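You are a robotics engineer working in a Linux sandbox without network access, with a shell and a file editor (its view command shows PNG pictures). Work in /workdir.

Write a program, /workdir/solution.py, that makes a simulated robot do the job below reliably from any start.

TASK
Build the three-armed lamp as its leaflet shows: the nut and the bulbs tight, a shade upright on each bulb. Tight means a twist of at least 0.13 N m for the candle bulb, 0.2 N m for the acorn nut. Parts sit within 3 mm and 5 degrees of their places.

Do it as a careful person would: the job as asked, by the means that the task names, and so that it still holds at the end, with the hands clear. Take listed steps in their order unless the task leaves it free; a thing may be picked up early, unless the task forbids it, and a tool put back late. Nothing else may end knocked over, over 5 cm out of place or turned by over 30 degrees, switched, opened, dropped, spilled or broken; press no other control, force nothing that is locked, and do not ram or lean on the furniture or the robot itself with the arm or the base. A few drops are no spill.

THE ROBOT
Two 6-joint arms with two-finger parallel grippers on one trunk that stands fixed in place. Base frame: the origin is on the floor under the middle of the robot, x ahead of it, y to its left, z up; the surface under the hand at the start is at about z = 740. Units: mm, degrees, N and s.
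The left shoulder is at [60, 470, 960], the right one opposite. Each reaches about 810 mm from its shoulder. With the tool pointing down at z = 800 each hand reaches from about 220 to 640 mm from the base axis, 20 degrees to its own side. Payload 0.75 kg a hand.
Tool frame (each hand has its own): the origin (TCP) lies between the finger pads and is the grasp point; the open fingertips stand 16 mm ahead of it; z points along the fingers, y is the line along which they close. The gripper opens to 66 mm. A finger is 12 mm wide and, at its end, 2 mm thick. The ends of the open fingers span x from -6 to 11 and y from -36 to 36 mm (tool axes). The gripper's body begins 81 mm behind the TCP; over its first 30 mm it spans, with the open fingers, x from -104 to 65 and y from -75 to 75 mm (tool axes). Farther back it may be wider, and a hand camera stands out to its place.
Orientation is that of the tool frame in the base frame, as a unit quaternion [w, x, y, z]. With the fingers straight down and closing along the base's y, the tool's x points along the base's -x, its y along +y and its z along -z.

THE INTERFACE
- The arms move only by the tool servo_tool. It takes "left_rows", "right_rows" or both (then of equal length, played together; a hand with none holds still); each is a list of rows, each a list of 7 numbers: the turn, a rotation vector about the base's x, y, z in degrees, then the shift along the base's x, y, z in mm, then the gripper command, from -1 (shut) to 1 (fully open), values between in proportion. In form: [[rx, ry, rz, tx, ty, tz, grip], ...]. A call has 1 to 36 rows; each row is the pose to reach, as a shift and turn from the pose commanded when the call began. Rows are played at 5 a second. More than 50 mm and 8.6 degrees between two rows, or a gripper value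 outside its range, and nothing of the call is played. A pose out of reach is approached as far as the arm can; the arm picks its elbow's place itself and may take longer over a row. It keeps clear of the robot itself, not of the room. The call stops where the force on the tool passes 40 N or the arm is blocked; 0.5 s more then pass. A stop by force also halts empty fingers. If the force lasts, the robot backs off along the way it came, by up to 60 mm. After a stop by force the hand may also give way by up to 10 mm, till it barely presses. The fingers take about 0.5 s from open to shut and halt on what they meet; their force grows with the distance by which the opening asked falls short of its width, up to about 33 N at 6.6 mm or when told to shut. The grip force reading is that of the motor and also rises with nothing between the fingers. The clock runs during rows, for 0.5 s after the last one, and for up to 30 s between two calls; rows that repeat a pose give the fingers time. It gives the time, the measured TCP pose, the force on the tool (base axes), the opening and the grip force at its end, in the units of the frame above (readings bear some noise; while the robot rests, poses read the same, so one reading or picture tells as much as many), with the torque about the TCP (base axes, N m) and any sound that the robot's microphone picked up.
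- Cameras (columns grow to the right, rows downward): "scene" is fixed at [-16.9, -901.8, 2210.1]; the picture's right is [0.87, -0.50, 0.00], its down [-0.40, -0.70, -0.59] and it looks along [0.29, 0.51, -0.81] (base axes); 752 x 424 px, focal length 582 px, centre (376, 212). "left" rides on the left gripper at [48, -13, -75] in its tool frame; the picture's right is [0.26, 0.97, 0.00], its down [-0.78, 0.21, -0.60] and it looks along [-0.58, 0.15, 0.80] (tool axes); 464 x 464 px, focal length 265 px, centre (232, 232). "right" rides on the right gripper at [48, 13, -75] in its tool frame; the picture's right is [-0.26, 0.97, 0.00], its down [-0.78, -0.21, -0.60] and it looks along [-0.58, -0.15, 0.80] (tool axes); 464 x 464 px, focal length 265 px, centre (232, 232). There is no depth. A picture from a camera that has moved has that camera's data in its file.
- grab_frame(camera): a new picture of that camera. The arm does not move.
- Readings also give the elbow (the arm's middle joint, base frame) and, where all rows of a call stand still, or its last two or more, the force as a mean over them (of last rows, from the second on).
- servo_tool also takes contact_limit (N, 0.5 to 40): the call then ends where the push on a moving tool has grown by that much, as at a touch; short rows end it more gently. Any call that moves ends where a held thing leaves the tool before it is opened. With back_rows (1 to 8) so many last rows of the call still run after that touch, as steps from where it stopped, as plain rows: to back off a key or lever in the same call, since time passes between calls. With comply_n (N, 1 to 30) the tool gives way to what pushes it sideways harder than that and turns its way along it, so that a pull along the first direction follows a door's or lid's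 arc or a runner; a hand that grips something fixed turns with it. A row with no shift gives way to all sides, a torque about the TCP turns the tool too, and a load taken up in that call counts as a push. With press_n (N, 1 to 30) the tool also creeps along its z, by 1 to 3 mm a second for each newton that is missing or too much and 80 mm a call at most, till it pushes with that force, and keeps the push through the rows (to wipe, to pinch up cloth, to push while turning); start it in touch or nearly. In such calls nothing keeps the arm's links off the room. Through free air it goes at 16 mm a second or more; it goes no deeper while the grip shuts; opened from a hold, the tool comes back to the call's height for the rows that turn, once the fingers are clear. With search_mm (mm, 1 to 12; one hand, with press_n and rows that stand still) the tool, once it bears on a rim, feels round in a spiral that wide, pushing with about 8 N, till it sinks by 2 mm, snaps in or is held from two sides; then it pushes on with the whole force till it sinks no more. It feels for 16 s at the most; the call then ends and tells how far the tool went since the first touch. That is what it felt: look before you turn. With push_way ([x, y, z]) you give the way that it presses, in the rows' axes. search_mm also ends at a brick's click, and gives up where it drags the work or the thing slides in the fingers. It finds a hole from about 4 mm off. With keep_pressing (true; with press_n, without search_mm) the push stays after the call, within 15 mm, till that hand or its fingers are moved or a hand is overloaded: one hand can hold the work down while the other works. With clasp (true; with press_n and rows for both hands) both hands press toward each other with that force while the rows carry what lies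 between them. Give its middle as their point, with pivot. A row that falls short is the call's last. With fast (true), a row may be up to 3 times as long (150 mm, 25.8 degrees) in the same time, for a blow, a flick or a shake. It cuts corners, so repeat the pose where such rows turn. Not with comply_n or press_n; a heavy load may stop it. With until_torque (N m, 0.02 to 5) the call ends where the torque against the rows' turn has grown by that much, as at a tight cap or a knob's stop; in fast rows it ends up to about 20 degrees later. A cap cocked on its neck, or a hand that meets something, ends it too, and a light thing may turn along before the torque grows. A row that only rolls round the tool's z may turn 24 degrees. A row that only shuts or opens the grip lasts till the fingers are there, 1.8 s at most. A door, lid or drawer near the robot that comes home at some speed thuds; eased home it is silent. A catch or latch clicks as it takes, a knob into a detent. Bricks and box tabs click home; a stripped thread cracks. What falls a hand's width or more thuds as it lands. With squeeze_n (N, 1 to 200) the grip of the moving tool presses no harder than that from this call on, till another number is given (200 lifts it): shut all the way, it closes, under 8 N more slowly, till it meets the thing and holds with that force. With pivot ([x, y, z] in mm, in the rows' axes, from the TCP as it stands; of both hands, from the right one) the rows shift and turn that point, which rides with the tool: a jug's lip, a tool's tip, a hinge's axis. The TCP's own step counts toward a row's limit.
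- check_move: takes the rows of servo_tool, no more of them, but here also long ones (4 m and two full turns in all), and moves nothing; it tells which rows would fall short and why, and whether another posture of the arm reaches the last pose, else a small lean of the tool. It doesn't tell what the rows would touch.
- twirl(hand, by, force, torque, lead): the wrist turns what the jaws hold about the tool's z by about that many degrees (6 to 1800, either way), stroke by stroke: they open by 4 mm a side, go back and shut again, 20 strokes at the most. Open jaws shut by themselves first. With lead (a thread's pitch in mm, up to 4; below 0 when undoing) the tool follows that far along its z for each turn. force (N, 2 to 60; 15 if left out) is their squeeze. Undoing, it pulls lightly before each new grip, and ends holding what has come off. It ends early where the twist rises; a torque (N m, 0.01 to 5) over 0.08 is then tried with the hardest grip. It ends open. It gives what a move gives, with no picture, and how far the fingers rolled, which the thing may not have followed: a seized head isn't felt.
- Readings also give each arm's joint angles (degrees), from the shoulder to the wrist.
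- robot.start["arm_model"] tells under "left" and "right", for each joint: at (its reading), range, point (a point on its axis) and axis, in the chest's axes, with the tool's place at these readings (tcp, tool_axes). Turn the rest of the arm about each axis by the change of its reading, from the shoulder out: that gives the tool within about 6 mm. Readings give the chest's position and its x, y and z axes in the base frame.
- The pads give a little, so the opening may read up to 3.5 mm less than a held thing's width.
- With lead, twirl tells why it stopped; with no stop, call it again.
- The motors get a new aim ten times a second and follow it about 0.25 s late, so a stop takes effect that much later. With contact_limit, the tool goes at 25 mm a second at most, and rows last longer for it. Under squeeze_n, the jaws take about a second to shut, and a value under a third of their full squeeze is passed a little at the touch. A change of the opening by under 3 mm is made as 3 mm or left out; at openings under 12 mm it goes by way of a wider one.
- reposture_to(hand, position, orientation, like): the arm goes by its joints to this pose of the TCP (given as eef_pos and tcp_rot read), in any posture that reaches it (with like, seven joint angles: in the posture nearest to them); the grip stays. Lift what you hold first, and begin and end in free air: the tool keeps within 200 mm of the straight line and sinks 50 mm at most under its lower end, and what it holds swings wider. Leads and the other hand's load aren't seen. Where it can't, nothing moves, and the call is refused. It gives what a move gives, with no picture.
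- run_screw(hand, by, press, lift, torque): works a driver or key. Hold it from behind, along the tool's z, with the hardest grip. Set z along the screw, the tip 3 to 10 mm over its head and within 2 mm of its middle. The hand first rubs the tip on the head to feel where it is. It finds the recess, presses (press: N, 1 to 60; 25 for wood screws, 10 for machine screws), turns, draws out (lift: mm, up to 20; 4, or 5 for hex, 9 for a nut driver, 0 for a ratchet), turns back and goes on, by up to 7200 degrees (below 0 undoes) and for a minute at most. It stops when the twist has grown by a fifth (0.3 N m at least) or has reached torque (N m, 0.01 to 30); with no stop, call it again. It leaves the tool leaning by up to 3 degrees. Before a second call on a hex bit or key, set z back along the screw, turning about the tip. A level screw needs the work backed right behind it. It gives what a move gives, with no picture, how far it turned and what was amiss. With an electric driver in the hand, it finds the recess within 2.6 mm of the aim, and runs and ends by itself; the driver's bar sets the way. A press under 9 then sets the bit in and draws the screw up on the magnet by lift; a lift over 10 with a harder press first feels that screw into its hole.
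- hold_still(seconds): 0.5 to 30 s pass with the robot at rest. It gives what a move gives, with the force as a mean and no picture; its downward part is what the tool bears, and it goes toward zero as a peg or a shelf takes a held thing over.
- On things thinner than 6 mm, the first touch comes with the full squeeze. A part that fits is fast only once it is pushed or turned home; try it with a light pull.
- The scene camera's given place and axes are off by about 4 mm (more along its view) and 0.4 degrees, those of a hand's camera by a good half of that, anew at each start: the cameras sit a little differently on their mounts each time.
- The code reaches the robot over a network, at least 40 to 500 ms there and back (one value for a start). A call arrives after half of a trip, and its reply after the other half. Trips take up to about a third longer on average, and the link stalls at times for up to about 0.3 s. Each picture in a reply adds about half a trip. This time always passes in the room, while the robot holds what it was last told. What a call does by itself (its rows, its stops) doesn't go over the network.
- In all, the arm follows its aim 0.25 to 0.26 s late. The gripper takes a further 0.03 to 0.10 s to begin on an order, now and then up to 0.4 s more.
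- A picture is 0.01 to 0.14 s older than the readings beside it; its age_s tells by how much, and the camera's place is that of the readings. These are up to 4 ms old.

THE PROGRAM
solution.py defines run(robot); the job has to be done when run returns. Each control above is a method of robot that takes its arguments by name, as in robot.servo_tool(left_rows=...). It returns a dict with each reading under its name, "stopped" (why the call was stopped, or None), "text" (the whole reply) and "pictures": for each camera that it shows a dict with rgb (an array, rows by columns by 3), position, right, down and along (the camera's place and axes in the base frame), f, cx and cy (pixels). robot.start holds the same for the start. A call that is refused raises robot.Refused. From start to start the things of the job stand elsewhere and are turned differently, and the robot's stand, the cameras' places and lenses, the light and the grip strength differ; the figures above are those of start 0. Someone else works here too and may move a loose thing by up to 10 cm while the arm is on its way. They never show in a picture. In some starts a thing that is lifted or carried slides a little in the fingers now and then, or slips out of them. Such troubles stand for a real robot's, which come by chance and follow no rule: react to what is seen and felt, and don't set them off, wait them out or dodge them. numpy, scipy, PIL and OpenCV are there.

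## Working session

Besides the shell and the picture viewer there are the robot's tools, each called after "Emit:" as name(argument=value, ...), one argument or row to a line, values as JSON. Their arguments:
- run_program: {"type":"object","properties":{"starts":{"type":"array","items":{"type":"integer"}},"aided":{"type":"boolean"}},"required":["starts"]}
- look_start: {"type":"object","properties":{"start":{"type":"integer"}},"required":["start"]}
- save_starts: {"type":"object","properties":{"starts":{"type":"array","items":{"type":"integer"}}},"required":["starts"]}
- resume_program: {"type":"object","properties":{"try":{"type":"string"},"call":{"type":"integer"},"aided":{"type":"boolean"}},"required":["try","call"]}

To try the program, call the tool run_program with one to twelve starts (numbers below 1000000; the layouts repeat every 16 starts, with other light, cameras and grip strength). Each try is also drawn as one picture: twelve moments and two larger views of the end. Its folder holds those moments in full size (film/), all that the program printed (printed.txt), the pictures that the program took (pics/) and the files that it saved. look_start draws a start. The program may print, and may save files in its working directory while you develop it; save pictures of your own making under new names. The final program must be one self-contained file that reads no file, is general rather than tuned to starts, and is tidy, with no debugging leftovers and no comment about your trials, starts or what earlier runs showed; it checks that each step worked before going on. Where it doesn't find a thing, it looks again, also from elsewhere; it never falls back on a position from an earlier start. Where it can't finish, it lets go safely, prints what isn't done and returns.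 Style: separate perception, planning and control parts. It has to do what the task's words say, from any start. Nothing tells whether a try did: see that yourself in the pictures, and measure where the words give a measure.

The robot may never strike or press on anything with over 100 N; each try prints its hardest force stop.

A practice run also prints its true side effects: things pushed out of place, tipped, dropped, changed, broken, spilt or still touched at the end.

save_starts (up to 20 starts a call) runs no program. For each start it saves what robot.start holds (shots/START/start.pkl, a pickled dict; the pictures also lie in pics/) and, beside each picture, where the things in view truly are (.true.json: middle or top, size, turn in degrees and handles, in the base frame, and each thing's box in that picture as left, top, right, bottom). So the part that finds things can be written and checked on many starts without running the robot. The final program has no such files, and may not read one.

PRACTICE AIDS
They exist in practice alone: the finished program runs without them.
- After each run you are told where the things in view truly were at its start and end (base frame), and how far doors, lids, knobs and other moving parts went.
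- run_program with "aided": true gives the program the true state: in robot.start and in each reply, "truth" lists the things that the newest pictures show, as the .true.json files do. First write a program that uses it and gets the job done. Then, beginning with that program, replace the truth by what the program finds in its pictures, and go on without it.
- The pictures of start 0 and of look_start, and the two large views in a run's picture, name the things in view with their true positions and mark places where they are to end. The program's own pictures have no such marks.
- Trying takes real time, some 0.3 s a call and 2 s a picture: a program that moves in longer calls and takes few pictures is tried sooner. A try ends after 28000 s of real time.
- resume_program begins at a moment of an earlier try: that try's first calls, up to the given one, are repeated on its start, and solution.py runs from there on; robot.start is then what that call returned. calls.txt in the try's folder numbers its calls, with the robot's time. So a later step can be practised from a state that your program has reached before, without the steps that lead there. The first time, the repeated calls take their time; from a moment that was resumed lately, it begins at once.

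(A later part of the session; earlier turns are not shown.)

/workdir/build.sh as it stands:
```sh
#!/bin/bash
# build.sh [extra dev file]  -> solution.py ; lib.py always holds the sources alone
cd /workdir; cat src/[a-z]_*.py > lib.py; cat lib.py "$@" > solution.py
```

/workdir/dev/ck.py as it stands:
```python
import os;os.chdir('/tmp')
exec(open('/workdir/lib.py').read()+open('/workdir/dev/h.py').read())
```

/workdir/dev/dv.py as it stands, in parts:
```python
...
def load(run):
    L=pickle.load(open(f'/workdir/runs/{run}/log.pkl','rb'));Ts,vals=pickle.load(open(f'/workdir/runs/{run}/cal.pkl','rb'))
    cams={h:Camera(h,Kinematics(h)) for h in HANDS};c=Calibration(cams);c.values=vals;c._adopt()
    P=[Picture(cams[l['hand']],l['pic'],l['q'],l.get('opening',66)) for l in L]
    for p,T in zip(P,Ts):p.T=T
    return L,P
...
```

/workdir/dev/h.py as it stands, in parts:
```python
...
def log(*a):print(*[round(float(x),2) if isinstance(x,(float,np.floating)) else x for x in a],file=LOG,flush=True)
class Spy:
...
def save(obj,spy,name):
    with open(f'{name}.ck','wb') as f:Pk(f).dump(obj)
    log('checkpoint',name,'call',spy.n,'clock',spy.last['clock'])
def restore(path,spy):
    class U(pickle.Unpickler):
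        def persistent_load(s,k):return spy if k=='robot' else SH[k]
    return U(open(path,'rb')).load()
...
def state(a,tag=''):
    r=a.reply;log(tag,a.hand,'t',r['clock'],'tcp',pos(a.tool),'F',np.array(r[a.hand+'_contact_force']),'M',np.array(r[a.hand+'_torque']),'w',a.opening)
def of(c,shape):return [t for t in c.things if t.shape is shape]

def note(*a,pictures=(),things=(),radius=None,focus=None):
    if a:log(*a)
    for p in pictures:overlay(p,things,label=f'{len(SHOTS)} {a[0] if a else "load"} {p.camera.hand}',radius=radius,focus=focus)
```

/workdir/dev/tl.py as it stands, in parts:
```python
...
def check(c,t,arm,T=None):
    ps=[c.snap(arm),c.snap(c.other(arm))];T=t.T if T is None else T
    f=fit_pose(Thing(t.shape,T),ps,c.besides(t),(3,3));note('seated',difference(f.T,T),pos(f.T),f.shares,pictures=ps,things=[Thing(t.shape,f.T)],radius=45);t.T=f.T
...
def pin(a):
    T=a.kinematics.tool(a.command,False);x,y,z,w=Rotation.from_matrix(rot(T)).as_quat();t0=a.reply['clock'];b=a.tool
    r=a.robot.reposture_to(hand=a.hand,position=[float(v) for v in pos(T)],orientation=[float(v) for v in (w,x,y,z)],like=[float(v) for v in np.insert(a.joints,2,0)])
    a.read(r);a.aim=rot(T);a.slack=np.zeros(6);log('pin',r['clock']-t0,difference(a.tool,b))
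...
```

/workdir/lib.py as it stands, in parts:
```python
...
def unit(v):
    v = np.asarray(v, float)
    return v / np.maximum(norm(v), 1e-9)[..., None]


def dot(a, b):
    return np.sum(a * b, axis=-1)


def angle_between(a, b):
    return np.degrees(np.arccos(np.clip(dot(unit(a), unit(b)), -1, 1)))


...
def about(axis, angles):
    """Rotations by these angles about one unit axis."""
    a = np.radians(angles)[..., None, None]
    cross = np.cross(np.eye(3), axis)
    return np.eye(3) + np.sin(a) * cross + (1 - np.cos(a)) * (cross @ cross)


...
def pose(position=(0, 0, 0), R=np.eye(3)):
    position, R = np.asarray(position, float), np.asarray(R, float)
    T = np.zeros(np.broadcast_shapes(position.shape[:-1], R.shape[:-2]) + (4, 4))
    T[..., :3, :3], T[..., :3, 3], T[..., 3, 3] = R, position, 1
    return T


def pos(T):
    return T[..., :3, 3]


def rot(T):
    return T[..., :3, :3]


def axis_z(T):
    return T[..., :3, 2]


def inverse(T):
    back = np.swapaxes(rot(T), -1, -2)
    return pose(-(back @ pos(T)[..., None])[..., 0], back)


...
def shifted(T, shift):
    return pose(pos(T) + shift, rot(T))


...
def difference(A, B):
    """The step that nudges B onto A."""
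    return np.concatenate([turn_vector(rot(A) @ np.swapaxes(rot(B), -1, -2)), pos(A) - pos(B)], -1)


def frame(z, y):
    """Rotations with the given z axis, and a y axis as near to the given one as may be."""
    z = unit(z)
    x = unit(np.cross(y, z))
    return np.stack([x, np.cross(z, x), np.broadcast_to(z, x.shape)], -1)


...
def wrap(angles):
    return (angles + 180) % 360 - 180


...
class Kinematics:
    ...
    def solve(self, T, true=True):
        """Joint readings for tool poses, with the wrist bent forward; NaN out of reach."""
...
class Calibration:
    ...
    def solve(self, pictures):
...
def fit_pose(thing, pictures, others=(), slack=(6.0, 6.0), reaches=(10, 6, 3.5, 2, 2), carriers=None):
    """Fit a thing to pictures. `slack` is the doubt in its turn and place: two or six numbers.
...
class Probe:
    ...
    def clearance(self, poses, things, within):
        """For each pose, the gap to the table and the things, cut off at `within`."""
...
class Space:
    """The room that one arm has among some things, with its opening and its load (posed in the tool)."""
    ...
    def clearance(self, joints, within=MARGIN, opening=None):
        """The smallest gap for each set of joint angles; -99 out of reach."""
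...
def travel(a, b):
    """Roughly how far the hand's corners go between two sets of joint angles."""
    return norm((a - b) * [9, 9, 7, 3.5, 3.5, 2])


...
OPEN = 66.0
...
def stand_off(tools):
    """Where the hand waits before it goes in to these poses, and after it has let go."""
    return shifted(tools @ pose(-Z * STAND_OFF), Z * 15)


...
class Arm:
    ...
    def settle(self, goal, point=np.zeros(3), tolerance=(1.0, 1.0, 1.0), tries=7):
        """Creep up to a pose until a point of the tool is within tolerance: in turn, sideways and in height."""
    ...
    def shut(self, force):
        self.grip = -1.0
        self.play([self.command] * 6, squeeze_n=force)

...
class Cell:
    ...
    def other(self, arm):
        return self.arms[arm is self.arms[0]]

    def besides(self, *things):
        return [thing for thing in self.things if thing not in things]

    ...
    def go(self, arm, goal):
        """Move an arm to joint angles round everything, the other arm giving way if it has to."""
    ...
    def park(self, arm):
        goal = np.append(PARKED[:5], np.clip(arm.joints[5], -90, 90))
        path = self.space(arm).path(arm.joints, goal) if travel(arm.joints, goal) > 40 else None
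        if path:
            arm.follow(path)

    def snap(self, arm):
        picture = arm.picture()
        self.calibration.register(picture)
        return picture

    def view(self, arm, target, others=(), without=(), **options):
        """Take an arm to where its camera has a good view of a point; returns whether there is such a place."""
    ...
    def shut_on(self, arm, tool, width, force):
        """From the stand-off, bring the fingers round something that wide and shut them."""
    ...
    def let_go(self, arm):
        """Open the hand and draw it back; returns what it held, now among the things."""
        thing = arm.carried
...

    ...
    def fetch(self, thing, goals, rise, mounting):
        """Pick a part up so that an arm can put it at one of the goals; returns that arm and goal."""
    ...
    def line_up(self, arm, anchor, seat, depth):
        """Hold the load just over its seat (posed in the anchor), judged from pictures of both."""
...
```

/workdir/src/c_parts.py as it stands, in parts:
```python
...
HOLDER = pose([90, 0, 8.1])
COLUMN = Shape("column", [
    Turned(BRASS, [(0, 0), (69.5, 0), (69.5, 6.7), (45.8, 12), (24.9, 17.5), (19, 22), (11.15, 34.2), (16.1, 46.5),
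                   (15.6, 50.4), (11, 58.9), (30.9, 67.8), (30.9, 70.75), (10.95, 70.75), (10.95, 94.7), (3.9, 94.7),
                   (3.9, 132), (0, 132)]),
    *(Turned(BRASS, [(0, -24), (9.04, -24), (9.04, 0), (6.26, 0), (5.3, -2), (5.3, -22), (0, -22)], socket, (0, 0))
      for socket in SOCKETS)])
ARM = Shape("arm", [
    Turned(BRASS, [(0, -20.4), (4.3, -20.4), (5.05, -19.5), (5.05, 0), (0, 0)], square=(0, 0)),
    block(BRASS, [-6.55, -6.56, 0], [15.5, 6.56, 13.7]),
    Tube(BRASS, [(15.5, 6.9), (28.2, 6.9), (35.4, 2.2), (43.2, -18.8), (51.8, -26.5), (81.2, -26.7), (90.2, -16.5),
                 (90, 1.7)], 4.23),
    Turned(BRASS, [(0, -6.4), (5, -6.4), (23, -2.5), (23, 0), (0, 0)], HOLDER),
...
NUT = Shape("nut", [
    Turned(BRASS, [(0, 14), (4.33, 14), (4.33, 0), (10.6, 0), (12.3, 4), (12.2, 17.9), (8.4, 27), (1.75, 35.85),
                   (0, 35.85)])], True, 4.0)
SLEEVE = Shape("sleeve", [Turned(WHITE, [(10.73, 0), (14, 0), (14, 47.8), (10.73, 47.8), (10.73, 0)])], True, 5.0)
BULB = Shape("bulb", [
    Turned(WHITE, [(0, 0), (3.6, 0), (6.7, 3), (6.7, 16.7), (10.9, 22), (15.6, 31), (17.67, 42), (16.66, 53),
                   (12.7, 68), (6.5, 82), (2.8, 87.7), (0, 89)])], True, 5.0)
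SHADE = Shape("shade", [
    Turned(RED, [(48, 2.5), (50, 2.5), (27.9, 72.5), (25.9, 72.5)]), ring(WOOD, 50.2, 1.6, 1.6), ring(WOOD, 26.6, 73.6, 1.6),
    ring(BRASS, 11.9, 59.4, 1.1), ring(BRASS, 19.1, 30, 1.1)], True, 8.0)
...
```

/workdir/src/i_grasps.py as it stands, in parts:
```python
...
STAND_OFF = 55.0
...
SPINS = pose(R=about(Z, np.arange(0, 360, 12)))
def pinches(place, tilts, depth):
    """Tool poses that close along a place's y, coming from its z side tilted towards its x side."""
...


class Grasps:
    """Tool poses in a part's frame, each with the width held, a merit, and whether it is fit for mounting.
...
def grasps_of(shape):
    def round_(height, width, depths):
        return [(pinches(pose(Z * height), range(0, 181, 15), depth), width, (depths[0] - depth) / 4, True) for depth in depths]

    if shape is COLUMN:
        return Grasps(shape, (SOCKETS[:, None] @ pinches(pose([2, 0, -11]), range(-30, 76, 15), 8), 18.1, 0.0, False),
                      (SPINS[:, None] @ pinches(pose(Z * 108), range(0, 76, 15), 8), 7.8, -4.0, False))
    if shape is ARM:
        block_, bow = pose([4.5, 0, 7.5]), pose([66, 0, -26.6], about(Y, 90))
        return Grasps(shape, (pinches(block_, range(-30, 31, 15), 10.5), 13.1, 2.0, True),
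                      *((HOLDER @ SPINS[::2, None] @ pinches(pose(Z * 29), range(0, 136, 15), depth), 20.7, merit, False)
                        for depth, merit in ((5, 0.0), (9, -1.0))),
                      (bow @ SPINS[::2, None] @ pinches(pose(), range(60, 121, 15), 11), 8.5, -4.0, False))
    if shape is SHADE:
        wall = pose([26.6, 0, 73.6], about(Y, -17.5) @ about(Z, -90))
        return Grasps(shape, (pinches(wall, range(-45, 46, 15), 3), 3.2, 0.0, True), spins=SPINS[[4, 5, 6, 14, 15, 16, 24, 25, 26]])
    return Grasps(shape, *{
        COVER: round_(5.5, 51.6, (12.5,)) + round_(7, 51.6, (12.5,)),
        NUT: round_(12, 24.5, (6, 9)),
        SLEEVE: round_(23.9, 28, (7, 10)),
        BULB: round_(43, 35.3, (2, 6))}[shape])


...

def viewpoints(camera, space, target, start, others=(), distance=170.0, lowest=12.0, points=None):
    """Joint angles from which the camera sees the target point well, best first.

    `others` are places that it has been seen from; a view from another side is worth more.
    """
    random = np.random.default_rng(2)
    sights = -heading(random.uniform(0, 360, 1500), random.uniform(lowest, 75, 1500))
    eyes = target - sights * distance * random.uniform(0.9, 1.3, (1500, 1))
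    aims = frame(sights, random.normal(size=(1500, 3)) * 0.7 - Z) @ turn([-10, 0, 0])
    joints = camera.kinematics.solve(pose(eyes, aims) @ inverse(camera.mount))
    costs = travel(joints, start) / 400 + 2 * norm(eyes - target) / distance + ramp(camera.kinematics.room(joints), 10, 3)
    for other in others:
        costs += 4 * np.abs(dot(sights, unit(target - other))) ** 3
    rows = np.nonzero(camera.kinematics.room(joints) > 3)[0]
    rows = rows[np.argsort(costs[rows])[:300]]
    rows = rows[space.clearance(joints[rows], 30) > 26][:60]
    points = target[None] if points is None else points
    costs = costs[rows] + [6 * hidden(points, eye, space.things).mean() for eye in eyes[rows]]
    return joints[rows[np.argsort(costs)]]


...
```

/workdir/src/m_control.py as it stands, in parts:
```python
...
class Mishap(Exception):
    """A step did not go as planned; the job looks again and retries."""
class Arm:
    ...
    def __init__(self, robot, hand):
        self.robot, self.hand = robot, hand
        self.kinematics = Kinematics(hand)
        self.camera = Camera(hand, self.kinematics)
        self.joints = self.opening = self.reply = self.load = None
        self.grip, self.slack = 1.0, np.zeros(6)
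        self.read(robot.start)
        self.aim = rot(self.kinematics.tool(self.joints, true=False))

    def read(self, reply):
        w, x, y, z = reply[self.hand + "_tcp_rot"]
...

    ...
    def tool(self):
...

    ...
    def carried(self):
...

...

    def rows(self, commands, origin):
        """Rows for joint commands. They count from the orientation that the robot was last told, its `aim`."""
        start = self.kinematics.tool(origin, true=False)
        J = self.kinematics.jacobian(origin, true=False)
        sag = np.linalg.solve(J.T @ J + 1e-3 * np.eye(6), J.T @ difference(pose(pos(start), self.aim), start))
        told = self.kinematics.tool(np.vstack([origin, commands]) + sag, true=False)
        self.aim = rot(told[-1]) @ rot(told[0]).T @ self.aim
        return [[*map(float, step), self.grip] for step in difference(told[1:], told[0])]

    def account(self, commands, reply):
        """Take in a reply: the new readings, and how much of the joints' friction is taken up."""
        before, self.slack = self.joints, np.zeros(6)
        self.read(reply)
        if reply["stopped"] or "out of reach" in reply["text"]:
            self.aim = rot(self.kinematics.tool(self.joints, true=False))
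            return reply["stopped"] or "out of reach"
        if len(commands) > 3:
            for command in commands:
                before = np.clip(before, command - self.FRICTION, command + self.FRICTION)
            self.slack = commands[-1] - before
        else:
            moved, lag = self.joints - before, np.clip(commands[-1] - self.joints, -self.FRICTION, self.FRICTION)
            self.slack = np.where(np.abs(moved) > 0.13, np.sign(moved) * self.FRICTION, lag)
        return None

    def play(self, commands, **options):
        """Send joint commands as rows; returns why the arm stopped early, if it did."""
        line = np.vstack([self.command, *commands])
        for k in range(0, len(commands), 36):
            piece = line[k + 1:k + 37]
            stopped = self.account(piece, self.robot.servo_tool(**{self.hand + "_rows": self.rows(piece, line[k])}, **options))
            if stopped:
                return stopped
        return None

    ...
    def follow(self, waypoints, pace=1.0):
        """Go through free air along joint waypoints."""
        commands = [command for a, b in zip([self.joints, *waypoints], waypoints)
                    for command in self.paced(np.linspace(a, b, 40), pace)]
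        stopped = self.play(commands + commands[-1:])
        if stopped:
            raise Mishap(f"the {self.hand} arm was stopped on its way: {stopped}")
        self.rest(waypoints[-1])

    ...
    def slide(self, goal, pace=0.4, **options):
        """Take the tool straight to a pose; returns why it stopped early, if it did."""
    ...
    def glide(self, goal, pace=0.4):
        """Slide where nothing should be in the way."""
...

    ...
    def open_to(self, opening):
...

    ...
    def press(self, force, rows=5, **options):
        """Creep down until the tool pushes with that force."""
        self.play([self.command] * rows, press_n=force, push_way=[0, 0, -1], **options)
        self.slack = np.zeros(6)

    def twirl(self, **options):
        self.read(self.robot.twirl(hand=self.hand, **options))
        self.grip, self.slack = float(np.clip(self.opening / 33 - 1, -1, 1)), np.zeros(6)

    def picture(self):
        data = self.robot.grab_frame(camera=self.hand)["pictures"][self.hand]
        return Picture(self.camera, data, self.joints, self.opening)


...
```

```bash
cd /workdir; python - <<'E'
s=open('src/i_grasps.py').read()
a=s.index('        wall = pose([26.6');b=s.index('    return Grasps(shape, *{')
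s=s[:a]+'''        walls = {tilt: pose([25.4 - abs(tilt) / 50, tilt / 9, 73.6], about(Y, abs(tilt) / 10 - 17.5) @ about(Z, -90))
                 for tilt in range(-45, 46, 15)}
        return Grasps(shape, *((pinches(wall, [tilt], 4 + abs(tilt) / 11), 6.5, -(tilt / 30) ** 2, True) for tilt, wall in walls.items()),
                      spins=SPINS[[4, 5, 6, 14, 15, 16, 24, 25, 26]])
'''+s[b:]
open('src/i_grasps.py','w').write(s)

s=open('src/m_control.py').read()
a=s.index('    def twirl(');b=s.index('    def picture(')
s=s[:a]+'''    def pin(self):
        """Tell the robot the present command outright, so that `aim` is exact and a roll moves one joint alone."""
        told = self.kinematics.tool(self.command, true=False)
        x, y, z, w = Rotation.from_matrix(rot(told)).as_quat().tolist()
        self.read(self.robot.reposture_to(hand=self.hand, position=pos(told).tolist(), orientation=[w, x, y, z],
                                          like=np.insert(self.joints, 2, 0).tolist()))
        self.aim, self.slack = rot(told), np.zeros(6)

    @property
    def rolled(self):
        """The wrist's roll, counted the way that threads tighten."""
        return self.joints[5] * self.kinematics.signs[5]

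    @property
    def twist(self):
        """The torque that resists a tightening roll, with the wrist's friction in it."""
        return -dot(np.array(self.reply[self.hand + "_torque"]), axis_z(self.tool))

    def roll(self, by, step=22.0, **options):
        """Turn the wrist's last joint alone; returns why it stopped early, if it did."""
        slack, end = self.slack, self.command + np.eye(6)[5] * by * self.kinematics.signs[5]
        stopped = self.play([*np.linspace(self.command, end, int(np.ceil(abs(by) / step)) + 1)[1:], end], **options)
        if not stopped:
            self.slack = np.append(slack[:5], self.slack[5])
        return stopped

'''+s[b:]
open('src/m_control.py','w').write(s)
E
./build.sh; python -c "
from dev.det import *
g=grasps_of(SHADE);print(len(g.poses),angle_between(axis_z(g.poses),-Z))"
cat > dev/t3.py <<'E'
def insert(c,arm,anchor,seat_local,depth,force=8):
    seat=c.line_up(arm,anchor,seat_local,depth)
    arm.slide(shifted(seat,Z*max(depth-3,0))@inverse(arm.load.T),0.12);log('slid err',difference(arm.carried.T,seat))
    arm.press(force,rows=int(depth/2.5)+5);state(arm,'pressed');log('seat err',difference(arm.carried.T,seat))
    return seat
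@guarded
def run(robot):
    spy=Spy(robot,321);c=restore('/workdir/runs/017_start5/b.ck',spy);col=of(c,COLUMN)[0];t=of(c,NUT)[0];a=c.arms[0]
    a.open_to(45);a.glide(shifted(a.tool,Z*55));t.T=col.T@pose(Z*125)
    for x in c.arms:x.pin()
    c.park(a)
    arms=of(c,ARM)
    for k in range(2):
        part=of(c,SLEEVE)[k];part=[s for s in of(c,SLEEVE) if s.T[2,3]<800][0]
        if axis_z(part.T)[2]<0:part.T=part.T@pose(Z*47.8,about(X,180))
        arm,goal=c.fetch(part,(arms[k].T@HOLDER)[None],70,True);S=inverse(arms[k].T)@goal
        seat=insert(c,arm,arms[k],S,48,6)
        if difference(arm.carried.T,seat)[5]>3:arm.press(8,search_mm=3);arm.press(6,20);log('seat err',difference(arm.carried.T,seat))
        t=c.let_go(arm);check(c,t,arm,arms[k].T@S);save(c,spy,f'a{k}')
    part=of(c,BULB)[0];arm,goal=c.fetch(part,(arms[0].T@HOLDER@pose(Z*32))[None],38,True);S=inverse(arms[0].T)@goal
    seat=insert(c,arm,arms[0],S,16,4);save(c,spy,'b');t=c.let_go(arm);check(c,t,arm);log('bulb in holder',pos(inverse(arms[0].T@HOLDER)@t.T));save(c,spy,'c')
E
./build.sh dev/h.py dev/tl.py dev/t3.py
```

```text
6 [46.45 33.02 17.5  17.5  33.02 46.45]
```

Emit:
resume_program(
  try="017_start5",
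  call=321,
)

```text
start 5: the program ran to its end; ended at 703 s after 99 calls; force stops 0; side effects: none; picture: runs/018_start5/film.png
truly, at the start (base frame, mm): lamp column middle [466.0, 77.0, 807.0], turned 178.0 degrees; lamp arm middle [508.0, 343.0, 805.0], turned 70.0 degrees; candle sleeve middle [390.0, -324.0, 764.0], turned 154.0 degrees; small red shade middle [609.0, -153.0, 778.0], turned 13.0 degrees; lamp arm middle [570.0, 320.0, 805.0], turned 70.0 degrees; candle sleeve middle [617.0, 20.0, 764.0], turned 120.0 degrees; small red shade middle [682.0, -345.0, 778.0], turned -16.0 degrees; lamp arm middle [415.0, 491.0, 783.0], turned -160.0 degrees; candle sleeve middle [569.0, -274.0, 764.0], turned -145.0 degrees; small red shade middle [480.0, -250.0, 778.0], turned -90.0 degrees; column cover middle [443.0, -146.0, 748.0], turned 130.0 degrees; candle bulb middle [363.0, 193.0, 757.0], turned -79.0 degrees; candle bulb middle [316.0, 305.0, 757.0], turned -125.0 degrees; candle bulb middle [627.0, 161.0, 757.0], turned -66.0 degrees; acorn nut middle [446.0, -68.0, 753.0], turned -37.0 degrees; sleeve board middle [370.0, -185.0, 753.0], turned -90.0 degrees
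truly, at the end (base frame, mm): lamp column middle [363.0, 26.0, 807.0], turned -177.0 degrees; lamp arm middle [425.0, 65.0, 846.0], turned 32.0 degrees; candle sleeve middle [265.0, 75.0, 867.0], turned 149.0 degrees; small red shade middle [609.0, -153.0, 778.0], turned 13.0 degrees; lamp arm middle [298.0, 59.0, 847.0], turned 153.0 degrees; candle sleeve middle [456.0, 84.0, 867.0], turned 49.0 degrees; small red shade middle [682.0, -345.0, 778.0], turned -16.0 degrees; lamp arm middle [367.0, -47.0, 846.0], turned -87.0 degrees; candle sleeve middle [569.0, -274.0, 764.0], turned -145.0 degrees; small red shade middle [480.0, -250.0, 778.0], turned -90.0 degrees; column cover middle [363.0, 26.0, 857.0], turned 143.0 degrees; candle bulb middle [456.0, 85.0, 926.0], turned 96.0 degrees; candle bulb middle [316.0, 305.0, 757.0], turned -125.0 degrees; candle bulb middle [627.0, 161.0, 757.0], turned -66.0 degrees; acorn nut middle [363.0, 26.0, 883.0], turned 176.0 degrees; arm rack middle [564.0, 315.0, 767.0], turned 69.0 degrees
```

```bash
cd /workdir; cut -c1-240 runs/018_start5/log.txt | sed 's/reg \[.*//; s/np.float64//g' | grep -v '^ *$' | head -80
```

```text
   call 324 reposture_to {'hand': 'left', 'position': [363.77794961516526, 25.64228786492228, 941.8488226719938], 'orientation': [0.006358280711004229, 0.6369615783542494, 0.7708693249728019, 6.150479786710657e-05], 'like': [55.999882690994
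   call 325 reposture_to {'hand': 'right', 'position': [309.6683027401856, -9.182192869845693, 904.8257500291421], 'orientation': [0.5491301878497993, -0.21462555173273884, 0.7854094476072347, 0.18847787388645962], 'like': [74.9393596003568
fetch sleeve [613.94  20.22 764.22] left 0.3 width 28 lean 44.87 tilt 45.0 [(1.6536629260661106), (0.6930468923288395)]
confirm sleeve [-0.7  -0.12  0.    0.05 -0.24  0.19] 0.85 0.67 [ 0.09 -0.01 -0.07  0.59  1.24  0.14]
shut 0.51 [-0.2   0.16 -0.07 -0.6  -1.57 -0.24] width 28 26.0
load sleeve [-1.7  -0.14  1.55 -0.14 -0.2   0.29] [0.79 0.59] [123 106] 
anchor [ 0.35 -0.3  -0.48 -0.15 -0.9  -0.05] [0.65 0.76] [128 200]
lined 1.39 [ -0.27   0.05   0.1    0.14  -0.83 -50.23]
load sleeve [-0.21  0.06  0.23  0.04  0.06 -0.01] [0.81 0.51 0.85 0.89] [112 124 122  93] 
anchor [-0.05 -0.17  0.08 -0.16 -0.05  0.53] [0.61 0.78] [ 95 163]
lined 0.93 [  0.11  -0.35  -0.37   0.03  -0.7  -53.08]
slid err [ 0.17 -0.18  0.25 -0.42  0.33 47.4 ]
   call 355 servo_tool {'press_n': 6, 'push_way': [0, 0, -1]} | None | left joints allow a turn about the tool's z of: [240.0, -100.0]
pressed left t 593.5 tcp [456.34  88.56 869.44] F [3.8 1.1 7.9] M [ 0.09  0.15 -0.08] w 26.0
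seat err [-0.71 -0.85  0.37  1.04 -1.3  -0.17]
seated [-0.04 -0.08 -0.02 -0.06 -0.9   0.63] [452.25  85.36 843.36] [0.81 0.91]
checkpoint a0 call 359 clock 597.2
fetch sleeve [ 386.65 -324.12  764.28] right 5.45 width 28 lean 14.79 tilt 15.0 [(1.6533390916596713), (1.5601391308254997)]
confirm sleeve [ 0.12  0.23  0.   -0.21  0.02  0.67] 0.75 0.62 [-0.04 -0.09  0.19 -0.24 -0.35 -0.03]
shut 0.46 [ 0.03 -0.16  0.19 -0.69  0.12 -1.01] width 28 27.2
load sleeve [-0.65 -0.02  3.18 -0.06  0.02  1.03] [0.74 0.77] [122  64] 
anchor [ 0.81  0.68 -0.91 -0.59 -0.03 -0.45] [0.57 0.87] [106 229]
lined 1.13 [ -0.47   0.22  -0.02   0.65  -0.36 -55.26]
load sleeve [-1.1  -0.03  4.45  0.03 -0.12 -0.04] [0.75 0.75 0.76 0.74] [ 93  56 119  60] 
anchor [ 0.2   0.23 -0.31 -0.27 -0.56 -0.48] [0.75 0.86] [ 83 227]
lined 0.66 [ -0.    -0.04  -0.05  -0.14  -0.13 -54.33]
slid err [-0.19  0.06 -0.17  0.01 -0.54 42.04]
   call 387 servo_tool {'press_n': 6, 'push_way': [0, 0, -1]} | None | right joints allow a turn about the tool's z of: [70.0, -280.0]
pressed right t 652.0 tcp [264.43  74.   872.61] F [ 0.  -0.4  6.2] M [-0.08  0.02 -0.01] w 27.2
seat err [ 0.97 -0.19 -0.17  0.5   0.55 -0.45]
seated [ 1.   -0.27 -0.    0.44  0.84  1.92] [261.68  76.86 844.63] [0.8  0.67]
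checkpoint a1 call 391 clock 655.6
fetch bulb [361.02 192.96 757.39] left 1.84 width 35.3 lean 27.46 tilt 75.0 [(3.9999411061076424), (3.015286108757948)]
confirm bulb [ 0.23  0.78  0.19  0.65 -0.23  0.55] 0.85 0.96 [-0.11 -0.17  0.01  0.34  1.61  0.61]
shut 0.38 [ 0.03  0.2  -0.29 -1.7   0.21 -0.6 ] width 35.3 33.6
load bulb [-0.06 -0.26  0.31 -0.41  0.04  1.23] [0.51 0.57] [130  94] 
anchor [ 0.12 -0.33 -0.58  0.3   0.48 -0.96] [0.   0.84] [  0 160]
lined 0.61 [  0.26  -0.04  -0.2   -0.57   0.14 -21.53]
load bulb [ 0.16 -0.17  0.02 -0.13  0.01  0.24] [0.5  0.5  0.47 0.71] [127 105 128  97] 
anchor [ 0.11 -0.37  0.04 -0.03  0.09 -0.42] [0.39 0.83] [ 47 150]
lined 1.04 [  0.05  -0.03  -0.14   0.31   0.8  -21.06]
slid err [-0.47 -0.45 -0.27  1.51 -0.6  17.89]
   call 416 servo_tool {'press_n': 4, 'push_way': [0, 0, -1]} | None | left joints allow a turn about the tool's z of: [50.0, -290.0]
pressed left t 699.2 tcp [455.53  88.91 929.08] F [-5.7 -0.1 -0.5] M [-0.16  0.2   0.06] w 33.6
seat err [-0.75 -0.44 -0.47  1.32 -1.32  9.86]
checkpoint b call 416 clock 699.2
seated [ 0.19  1.12 -0.03 -1.92  0.54  0.71] [452.03  84.04 884.47] [0.5  0.66]
bulb in holder [-1.6  -1.35 42.  ]
checkpoint c call 420 clock 702.9
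```

```bash
cd /workdir; ls runs/018_start5/*.jpg; python - <<'E'
import cv2,numpy as np
a=[cv2.imread(f'runs/018_start5/sheet{k}.jpg') for k in (0,1,2)]
t=lambda n:a[n//12][(n%12)//4*380:(n%12)//4*380+380,n%4*380:n%4*380+380]
cv2.imwrite('v/a.png',np.vstack([np.hstack([t(n) for n in r]) for r in ((5,6,8,10),(22,23,24,26),(27,28,31,32))]))
E
```

```text
runs/018_start5/sheet0.jpg
runs/018_start5/sheet1.jpg
runs/018_start5/sheet2.jpg
```

View /workdir/v/a.png

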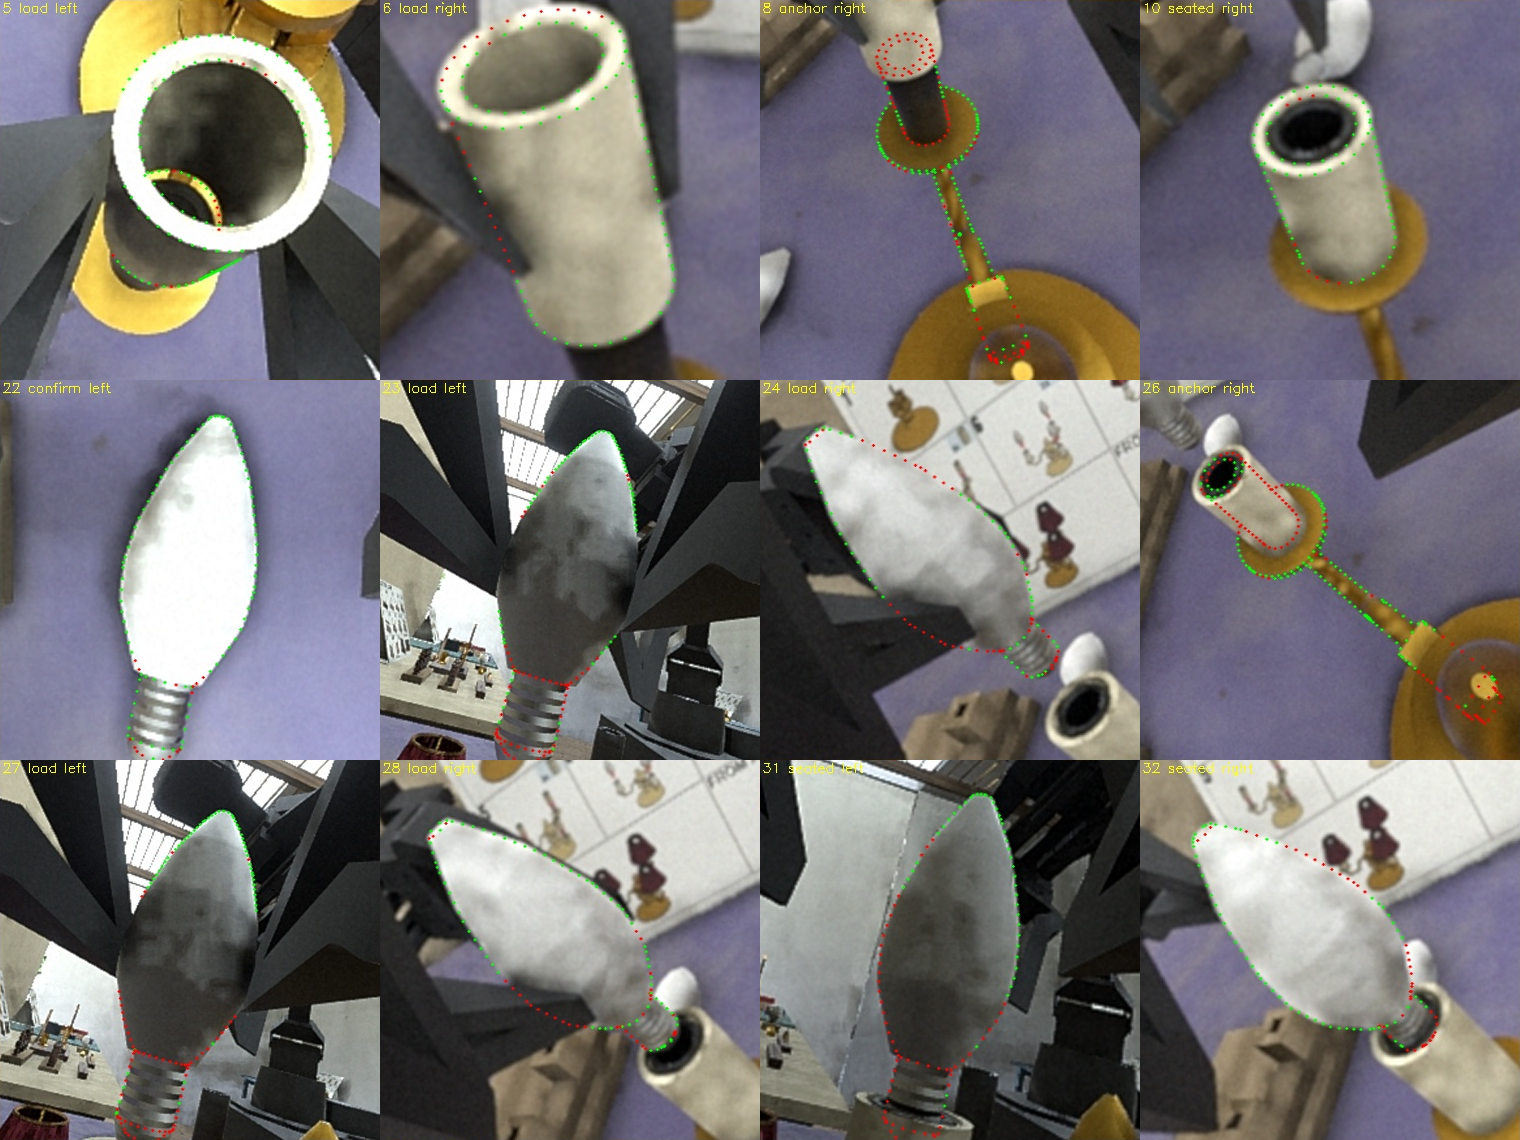

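```bash
cd /workdir; cat > dev/t3.py <<'E'
def step(a,by,st,**o):
    stop=a.roll(by,st,**o);r=a.reply
    T=a.robot.grab_frame(camera='right' if a.hand=='left' else 'left')['truth'];n=max([t for t in T if 'bulb' in t['name']],key=lambda t:t['centre'][2])
    log(by,'q6',a.joints[5],'tcp',pos(a.tool),'F',np.array(r[a.hand+'_contact_force']),'tw',a.twist,'w',a.opening,'bulb',n['yaw'],n['centre'],n['tilt'],'sum',wrap(n['yaw']+a.rolled),stop or '',[v for k,v in r.items() if 'sound' in k]);return stop
@guarded
def run(robot):
    spy=Spy(robot,420);c=restore('/workdir/runs/018_start5/c.ck',spy);t=[b for b in of(c,BULB) if b.T[2,3]>800][0];a,b=c.arms
    t.T=pose(pos(t.T));tools=pose(pos(t.T)+Z*49,about(Z,np.arange(0,360,5))@frame(-Z,Y));q=a.kinematics.solve(tools);T=tools[np.nanargmin(abs(q[:,5]*a.kinematics.signs[5]+160))]
    a.open_to(OPEN);c.go(a,a.kinematics.solve(stand_off(T)));a.pin();p=c.snap(a);q=c.snap(b)
    f=fit_pose(t,[p,q],c.besides(t),(2,3));t.T=f.T;note('bulb',pos(t.T),axis_z(t.T),f.shares,pictures=[p,q],things=[t])
    log([x for x in spy.grab_frame(camera='right')['truth'] if 'bulb' in x['name']][:3])
    T=a.tool@inverse(p.tool)@pose(pos(t.T)+Z*49,rot(T));c.shut_on(a,T,35.3,200);save(c,spy,'a')
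    for k in range(6):
        for j in range(4):
            stop=step(a,80,8,until_torque=0.08)
            if stop:break
        if stop:break
        a.open_to(50);a.roll(-160-a.rolled);log('back',a.twist);T=shifted(T,-Z*2);a.settle(T,tolerance=(1.5,1.5,2),tries=3);a.shut(200);save(c,spy,f'b{k}')
    save(c,spy,'c')
    for k in range(22):step(a,2,1)
E
./build.sh dev/h.py dev/tl.py dev/t3.py
```

```text
(no output)
```

Emit:
resume_program(
  try="018_start5",
  call=420,
  aided=true,
)

```text
start 5: the program ran to its end; ended at 718 s after 5 calls; force stops 0; side effects: none; picture: runs/019_start5/film.png
truly, at the start (base frame, mm): lamp column middle [466.0, 77.0, 807.0], turned 178.0 degrees; lamp arm middle [508.0, 343.0, 805.0], turned 70.0 degrees; candle sleeve middle [390.0, -324.0, 764.0], turned 154.0 degrees; small red shade middle [609.0, -153.0, 778.0], turned 13.0 degrees; lamp arm middle [570.0, 320.0, 805.0], turned 70.0 degrees; candle sleeve middle [617.0, 20.0, 764.0], turned 120.0 degrees; small red shade middle [682.0, -345.0, 778.0], turned -16.0 degrees; lamp arm middle [415.0, 491.0, 783.0], turned -160.0 degrees; candle sleeve middle [569.0, -274.0, 764.0], turned -145.0 degrees; small red shade middle [480.0, -250.0, 778.0], turned -90.0 degrees; column cover middle [443.0, -146.0, 748.0], turned 130.0 degrees; candle bulb middle [363.0, 193.0, 757.0], turned -79.0 degrees; candle bulb middle [316.0, 305.0, 757.0], turned -125.0 degrees; candle bulb middle [627.0, 161.0, 757.0], turned -66.0 degrees; acorn nut middle [446.0, -68.0, 753.0], turned -37.0 degrees; sleeve board middle [370.0, -185.0, 753.0], turned -90.0 degrees
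truly, at the end (base frame, mm): lamp column middle [363.0, 26.0, 807.0], turned -177.0 degrees; lamp arm middle [425.0, 65.0, 846.0], turned 32.0 degrees; candle sleeve middle [265.0, 75.0, 867.0], turned 149.0 degrees; small red shade middle [609.0, -153.0, 778.0], turned 13.0 degrees; lamp arm middle [298.0, 59.0, 847.0], turned 153.0 degrees; candle sleeve middle [456.0, 84.0, 867.0], turned 49.0 degrees; small red shade middle [682.0, -345.0, 778.0], turned -16.0 degrees; lamp arm middle [367.0, -47.0, 846.0], turned -87.0 degrees; candle sleeve middle [569.0, -274.0, 764.0], turned -145.0 degrees; small red shade middle [480.0, -250.0, 778.0], turned -90.0 degrees; column cover middle [363.0, 26.0, 857.0], turned 143.0 degrees; candle bulb middle [456.0, 85.0, 926.0], turned 96.0 degrees; candle bulb middle [316.0, 305.0, 757.0], turned -125.0 degrees; candle bulb middle [627.0, 161.0, 757.0], turned -66.0 degrees; acorn nut middle [363.0, 26.0, 883.0], turned 176.0 degrees; sleeve board middle [370.0, -185.0, 753.0], turned -90.0 degrees
recent call last):
  File "solution.py", line 2060, in run
    try:f(robot)
        ~^^^^^^^
  File "solution.py", line 2111, in run
    a.open_to(OPEN);c.go(a,a.kinematics.solve(stand_off(T)));a.pin();p=c.snap(a);q=c.snap(b)
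                    ~~~~^^^^^^^^^^^^^^^^^^^^^^^^^^^^^^^^^^^^
  File "solution.py", line 1838, in go
    arm.follow(path, 0.6 if arm.load else 1.0)
    ~~~~~~~~~~^^^^^^^^^^^^^^^^^^^^^^^^^^^^^^^^
  File "solution.py", line 1689, in follow
    raise Mishap(f"the {self.hand} arm was stopped on its way: {stopped}")
sol.Mishap: the left arm was stopped on its way: out of reach
```

```bash
cd /workdir; cut -c1-420 runs/019_start5/log.txt | sed 's/reg \[.*//; s/np.float64//g' | grep -v '^ *$' | grep -v 'call .* reposture' | head -80
```

```text
   call 425 servo_tool {} | None | left hand out of reach, approached as far as the arm can: row 2 (row 2: the arm is stretched; short by 2.0 mm and 7.0 degrees) / left joints allow a turn about the tool's z of: [320.0, -20.0]
Traceback (most recent call last):
  File "solution.py", line 2060, in run
    try:f(robot)
        ~^^^^^^^
  File "solution.py", line 2111, in run
    a.open_to(OPEN);c.go(a,a.kinematics.solve(stand_off(T)));a.pin();p=c.snap(a);q=c.snap(b)
                    ~~~~^^^^^^^^^^^^^^^^^^^^^^^^^^^^^^^^^^^^
  File "solution.py", line 1838, in go
    arm.follow(path, 0.6 if arm.load else 1.0)
    ~~~~~~~~~~^^^^^^^^^^^^^^^^^^^^^^^^^^^^^^^^
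  File "solution.py", line 1689, in follow
    raise Mishap(f"the {self.hand} arm was stopped on its way: {stopped}")
sol.Mishap: the left arm was stopped on its way: out of reach
```

```bash
cd /workdir; python - <<'E'
import pickle,numpy as np
np.set_printoptions(precision=2,suppress=True,linewidth=170)
C=pickle.load(open(f'runs/019_start5/calls.pkl','rb'))
for n,k,kw,o in C:
    h='left' if 'left_rows' in kw else 'right'
    print(n,h,o['clock'],np.array(kw[h+'_rows'][-1]),len(kw[h+'_rows']),np.delete(o[h+'_joint angles'],2),o[h+'_eef_pos'],o[h+'_tcp_rot'])
E
cat > /tmp/d1.py <<'E'
exec(open('/workdir/dev/ck.py').read())
c=restore('/workdir/runs/018_start5/c.ck',None)
t=[b for b in of(c,BULB) if b.T[2,3]>800][0];a,b=c.arms;print(a.kinematics.offsets)
t.T=pose(pos(t.T));tools=pose(pos(t.T)+Z*49,about(Z,np.arange(0,360,5))@frame(-Z,Y));q=a.kinematics.solve(tools);T=tools[np.nanargmin(abs(q[:,5]*a.kinematics.signs[5]+160))]
print(a.kinematics.solve(T),a.kinematics.solve(stand_off(T)))
E
python /tmp/d1.py
```

```text
421 left 704.4 [0. 0. 0. 0. 0. 0. 1.] 2 [  17.3   43.1   76.6   74.6   84.7 -119.1] [479.4, 138.9, 934.6] [0.342, 0.654, 0.458, -0.496]
422 right 708.4 [ -22.34   15.06  -29.56 -100.58 -427.71   40.83    1.  ] 17 [ 20.2 -26.6 125.    0.5  69.9  43.8] [299.8, -379.8, 1015.4] [0.084, 0.205, 0.973, 0.057]
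423 right 709.2 [0. 0. 0. 0. 0. 0. 1.] 1 [ 20.2 -26.6 125.    0.5  70.   43.8] [299.6, -380.2, 1015.2] [0.083, 0.205, 0.974, 0.057]
424 left 717.1 [ -12.99 -102.32 -119.9   -21.42  -60.14   60.19    1.  ] 36 [ 42.   54.4  12.4   5.7 111.7 139.1] [463.6, 82.5, 1005.7] [0.046, 0.737, -0.674, 0.013]
425 left 718.1 [ 5.29 -0.64 18.66 -8.48 -0.45 -1.32  1.  ] 5 [ 42.8  53.4  14.1   3.8 111.8 145.9] [459.1, 83.0, 1005.9] [0.031, 0.775, -0.631, 0.003]
[-0.    0.03  0.11  0.28  0.59 -1.23]
[ 44.56  43.6   46.8   -0.28  88.87 160.78] [ 44.56  48.06  24.91  -0.28 106.3  160.78]
```

```bash
cd /workdir; python - <<'E'
s=open('src/m_control.py').read()
s=s.replace('''        self.aim = rot(self.kinematics.tool(self.joints, true=False))

    def read''','''        self.aim, self.pinned = self.joints, False

    def read''')
a=s.index('    def rows(');b=s.index('    def account(')
s=s[:a]+'''    def rows(self, commands, origin):
        """Rows that step the joints' aim as these commands step from the origin."""
        aims = self.aim + np.vstack([origin, commands]) - origin
        told, self.aim = self.kinematics.tool(aims, true=False), aims[-1]
        return [[*map(float, step), self.grip] for step in difference(told[1:], told[0])]

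'''+s[b:]
s=s.replace('''            self.aim = rot(self.kinematics.tool(self.joints, true=False))
            return''','''            self.aim, self.pinned = self.joints, False
            return''')
s=s.replace('''        self.slack = np.zeros(6)

    def pin(self):
        """Tell the robot the present command outright, so that `aim` is exact and a roll moves one joint alone."""
''','''        self.aim, self.pinned, self.slack = self.joints, False, np.zeros(6)

    def pin(self):
        """In free air, tell the robot its aim outright after a stop or a press has changed it."""
        if self.pinned:
            return
''')
s=s.replace("self.aim, self.slack = rot(told), np.zeros(6)","self.aim, self.pinned = self.command, True")
s=s.replace('''        """Go through free air along joint waypoints."""
''','''        """Go through free air along joint waypoints."""
        self.pin()
''')
s=s.replace('''        if stopped:
            raise Mishap(f"the {self.hand} arm was stopped on its way''','''        if stopped and (stopped != "out of reach" or travel(self.joints, waypoints[-1]) > 60):
            raise Mishap(f"the {self.hand} arm was stopped on its way''')
open('src/m_control.py','w').write(s)
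s=open('src/i_grasps.py').read()
s=s.replace('''def viewpoints(''','''WOUND_BACK = -160.0


def plan_thread_grip(arms, point, things):
    """The arm that can best turn something about the plumb line through a point: with its tool pose and stand-off."""
    best = -np.inf, None
    for arm in arms:
        kinematics = arm.kinematics
        tool = pose(point, frame(-Z, Y))
        tool = tool @ pose(R=about(Z, WOUND_BACK - np.nan_to_num(kinematics.solve(tool)[5]) * kinematics.signs[5]))
        leans = np.array([0, 10, 20, 30])
        waits = pose(point, about(unit(np.cross(point - kinematics.shoulder, Z)), leans) @ rot(tool)) @ pose(-Z * (STAND_OFF + 10))
        joints = kinematics.solve(waits)
        room = kinematics.room(kinematics.solve(tool))
        scores = min(room, 20) + np.minimum(kinematics.room(joints), 8) - leans / 8
        scores[(Space(kinematics, things, OPEN).clearance(joints) < 6) | (kinematics.room(joints) < 1) | (room < 0)] = -np.inf
        if scores.max() > best[0]:
            best = scores.max(), (arm, tool, joints[scores.argmax()])
    return best[1]


def viewpoints(''')
open('src/i_grasps.py','w').write(s)
s=open('dev/t3.py').read()
a=s.index('    t.T=pose(pos(t.T));tools');b=s.index('    f=fit_pose(t,[p,q]')
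s=s[:a]+'''    for x in c.arms:x.aim,x.pinned=x.joints,False
    t.T=pose(pos(t.T));a,T,wait=plan_thread_grip(c.arms,pos(t.T)+Z*49,c.things);b=c.other(a);log(a.hand,a.kinematics.solve(T),wait)
    a.open_to(OPEN);c.go(a,wait);log(a.joints-wait,difference(a.tool,a.kinematics.tool(wait)));p=c.snap(a);c.view(b,t.middle,[pos(p.T)],distance=170);q=c.snap(b)
'''+s[b:]
open('dev/t3.py','w').write(s)
E
./build.sh dev/h.py dev/tl.py dev/t3.py
```

```text
(no output)
```

Emit:
resume_program(
  try="018_start5",
  call=420,
  aided=true,
)

```text
start 5: the program ran to its end; ended at 844 s after 114 calls; force stops 0; side effects: bra bulb is still touched; picture: runs/020_start5/film.png
truly, at the start (base frame, mm): lamp column middle [466.0, 77.0, 807.0], turned 178.0 degrees; lamp arm middle [508.0, 343.0, 805.0], turned 70.0 degrees; candle sleeve middle [390.0, -324.0, 764.0], turned 154.0 degrees; small red shade middle [609.0, -153.0, 778.0], turned 13.0 degrees; lamp arm middle [570.0, 320.0, 805.0], turned 70.0 degrees; candle sleeve middle [617.0, 20.0, 764.0], turned 120.0 degrees; small red shade middle [682.0, -345.0, 778.0], turned -16.0 degrees; lamp arm middle [415.0, 491.0, 783.0], turned -160.0 degrees; candle sleeve middle [569.0, -274.0, 764.0], turned -145.0 degrees; small red shade middle [480.0, -250.0, 778.0], turned -90.0 degrees; column cover middle [443.0, -146.0, 748.0], turned 130.0 degrees; candle bulb middle [363.0, 193.0, 757.0], turned -79.0 degrees; candle bulb middle [316.0, 305.0, 757.0], turned -125.0 degrees; candle bulb middle [627.0, 161.0, 757.0], turned -66.0 degrees; acorn nut middle [446.0, -68.0, 753.0], turned -37.0 degrees; sleeve board middle [370.0, -185.0, 753.0], turned -90.0 degrees
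truly, at the end (base frame, mm): lamp column middle [363.0, 26.0, 807.0], turned -176.0 degrees; lamp arm middle [425.0, 65.0, 847.0], turned 31.0 degrees; small red shade middle [609.0, -153.0, 778.0], turned 13.0 degrees; lamp arm middle [298.0, 59.0, 847.0], turned 153.0 degrees; candle sleeve middle [456.0, 83.0, 867.0], turned 48.0 degrees; small red shade middle [682.0, -345.0, 778.0], turned -16.0 degrees; lamp arm middle [367.0, -47.0, 846.0], turned -87.0 degrees; column cover middle [363.0, 27.0, 857.0], turned 143.0 degrees; candle bulb middle [457.0, 84.0, 918.0], turned 96.0 degrees; candle bulb middle [316.0, 305.0, 757.0], turned -125.0 degrees; candle bulb middle [627.0, 161.0, 757.0], turned -66.0 degrees; acorn nut middle [363.0, 26.0, 883.0], turned 177.0 degrees; sleeve board middle [370.0, -185.0, 753.0], turned -90.0 degrees; arm rack middle [564.0, 315.0, 767.0], turned 69.0 degrees; bulb rack middle [385.0, 340.0, 751.0], turned -90.0 degrees; leaflet middle [828.0, 70.0, 873.0], turned -95.0 degrees
```

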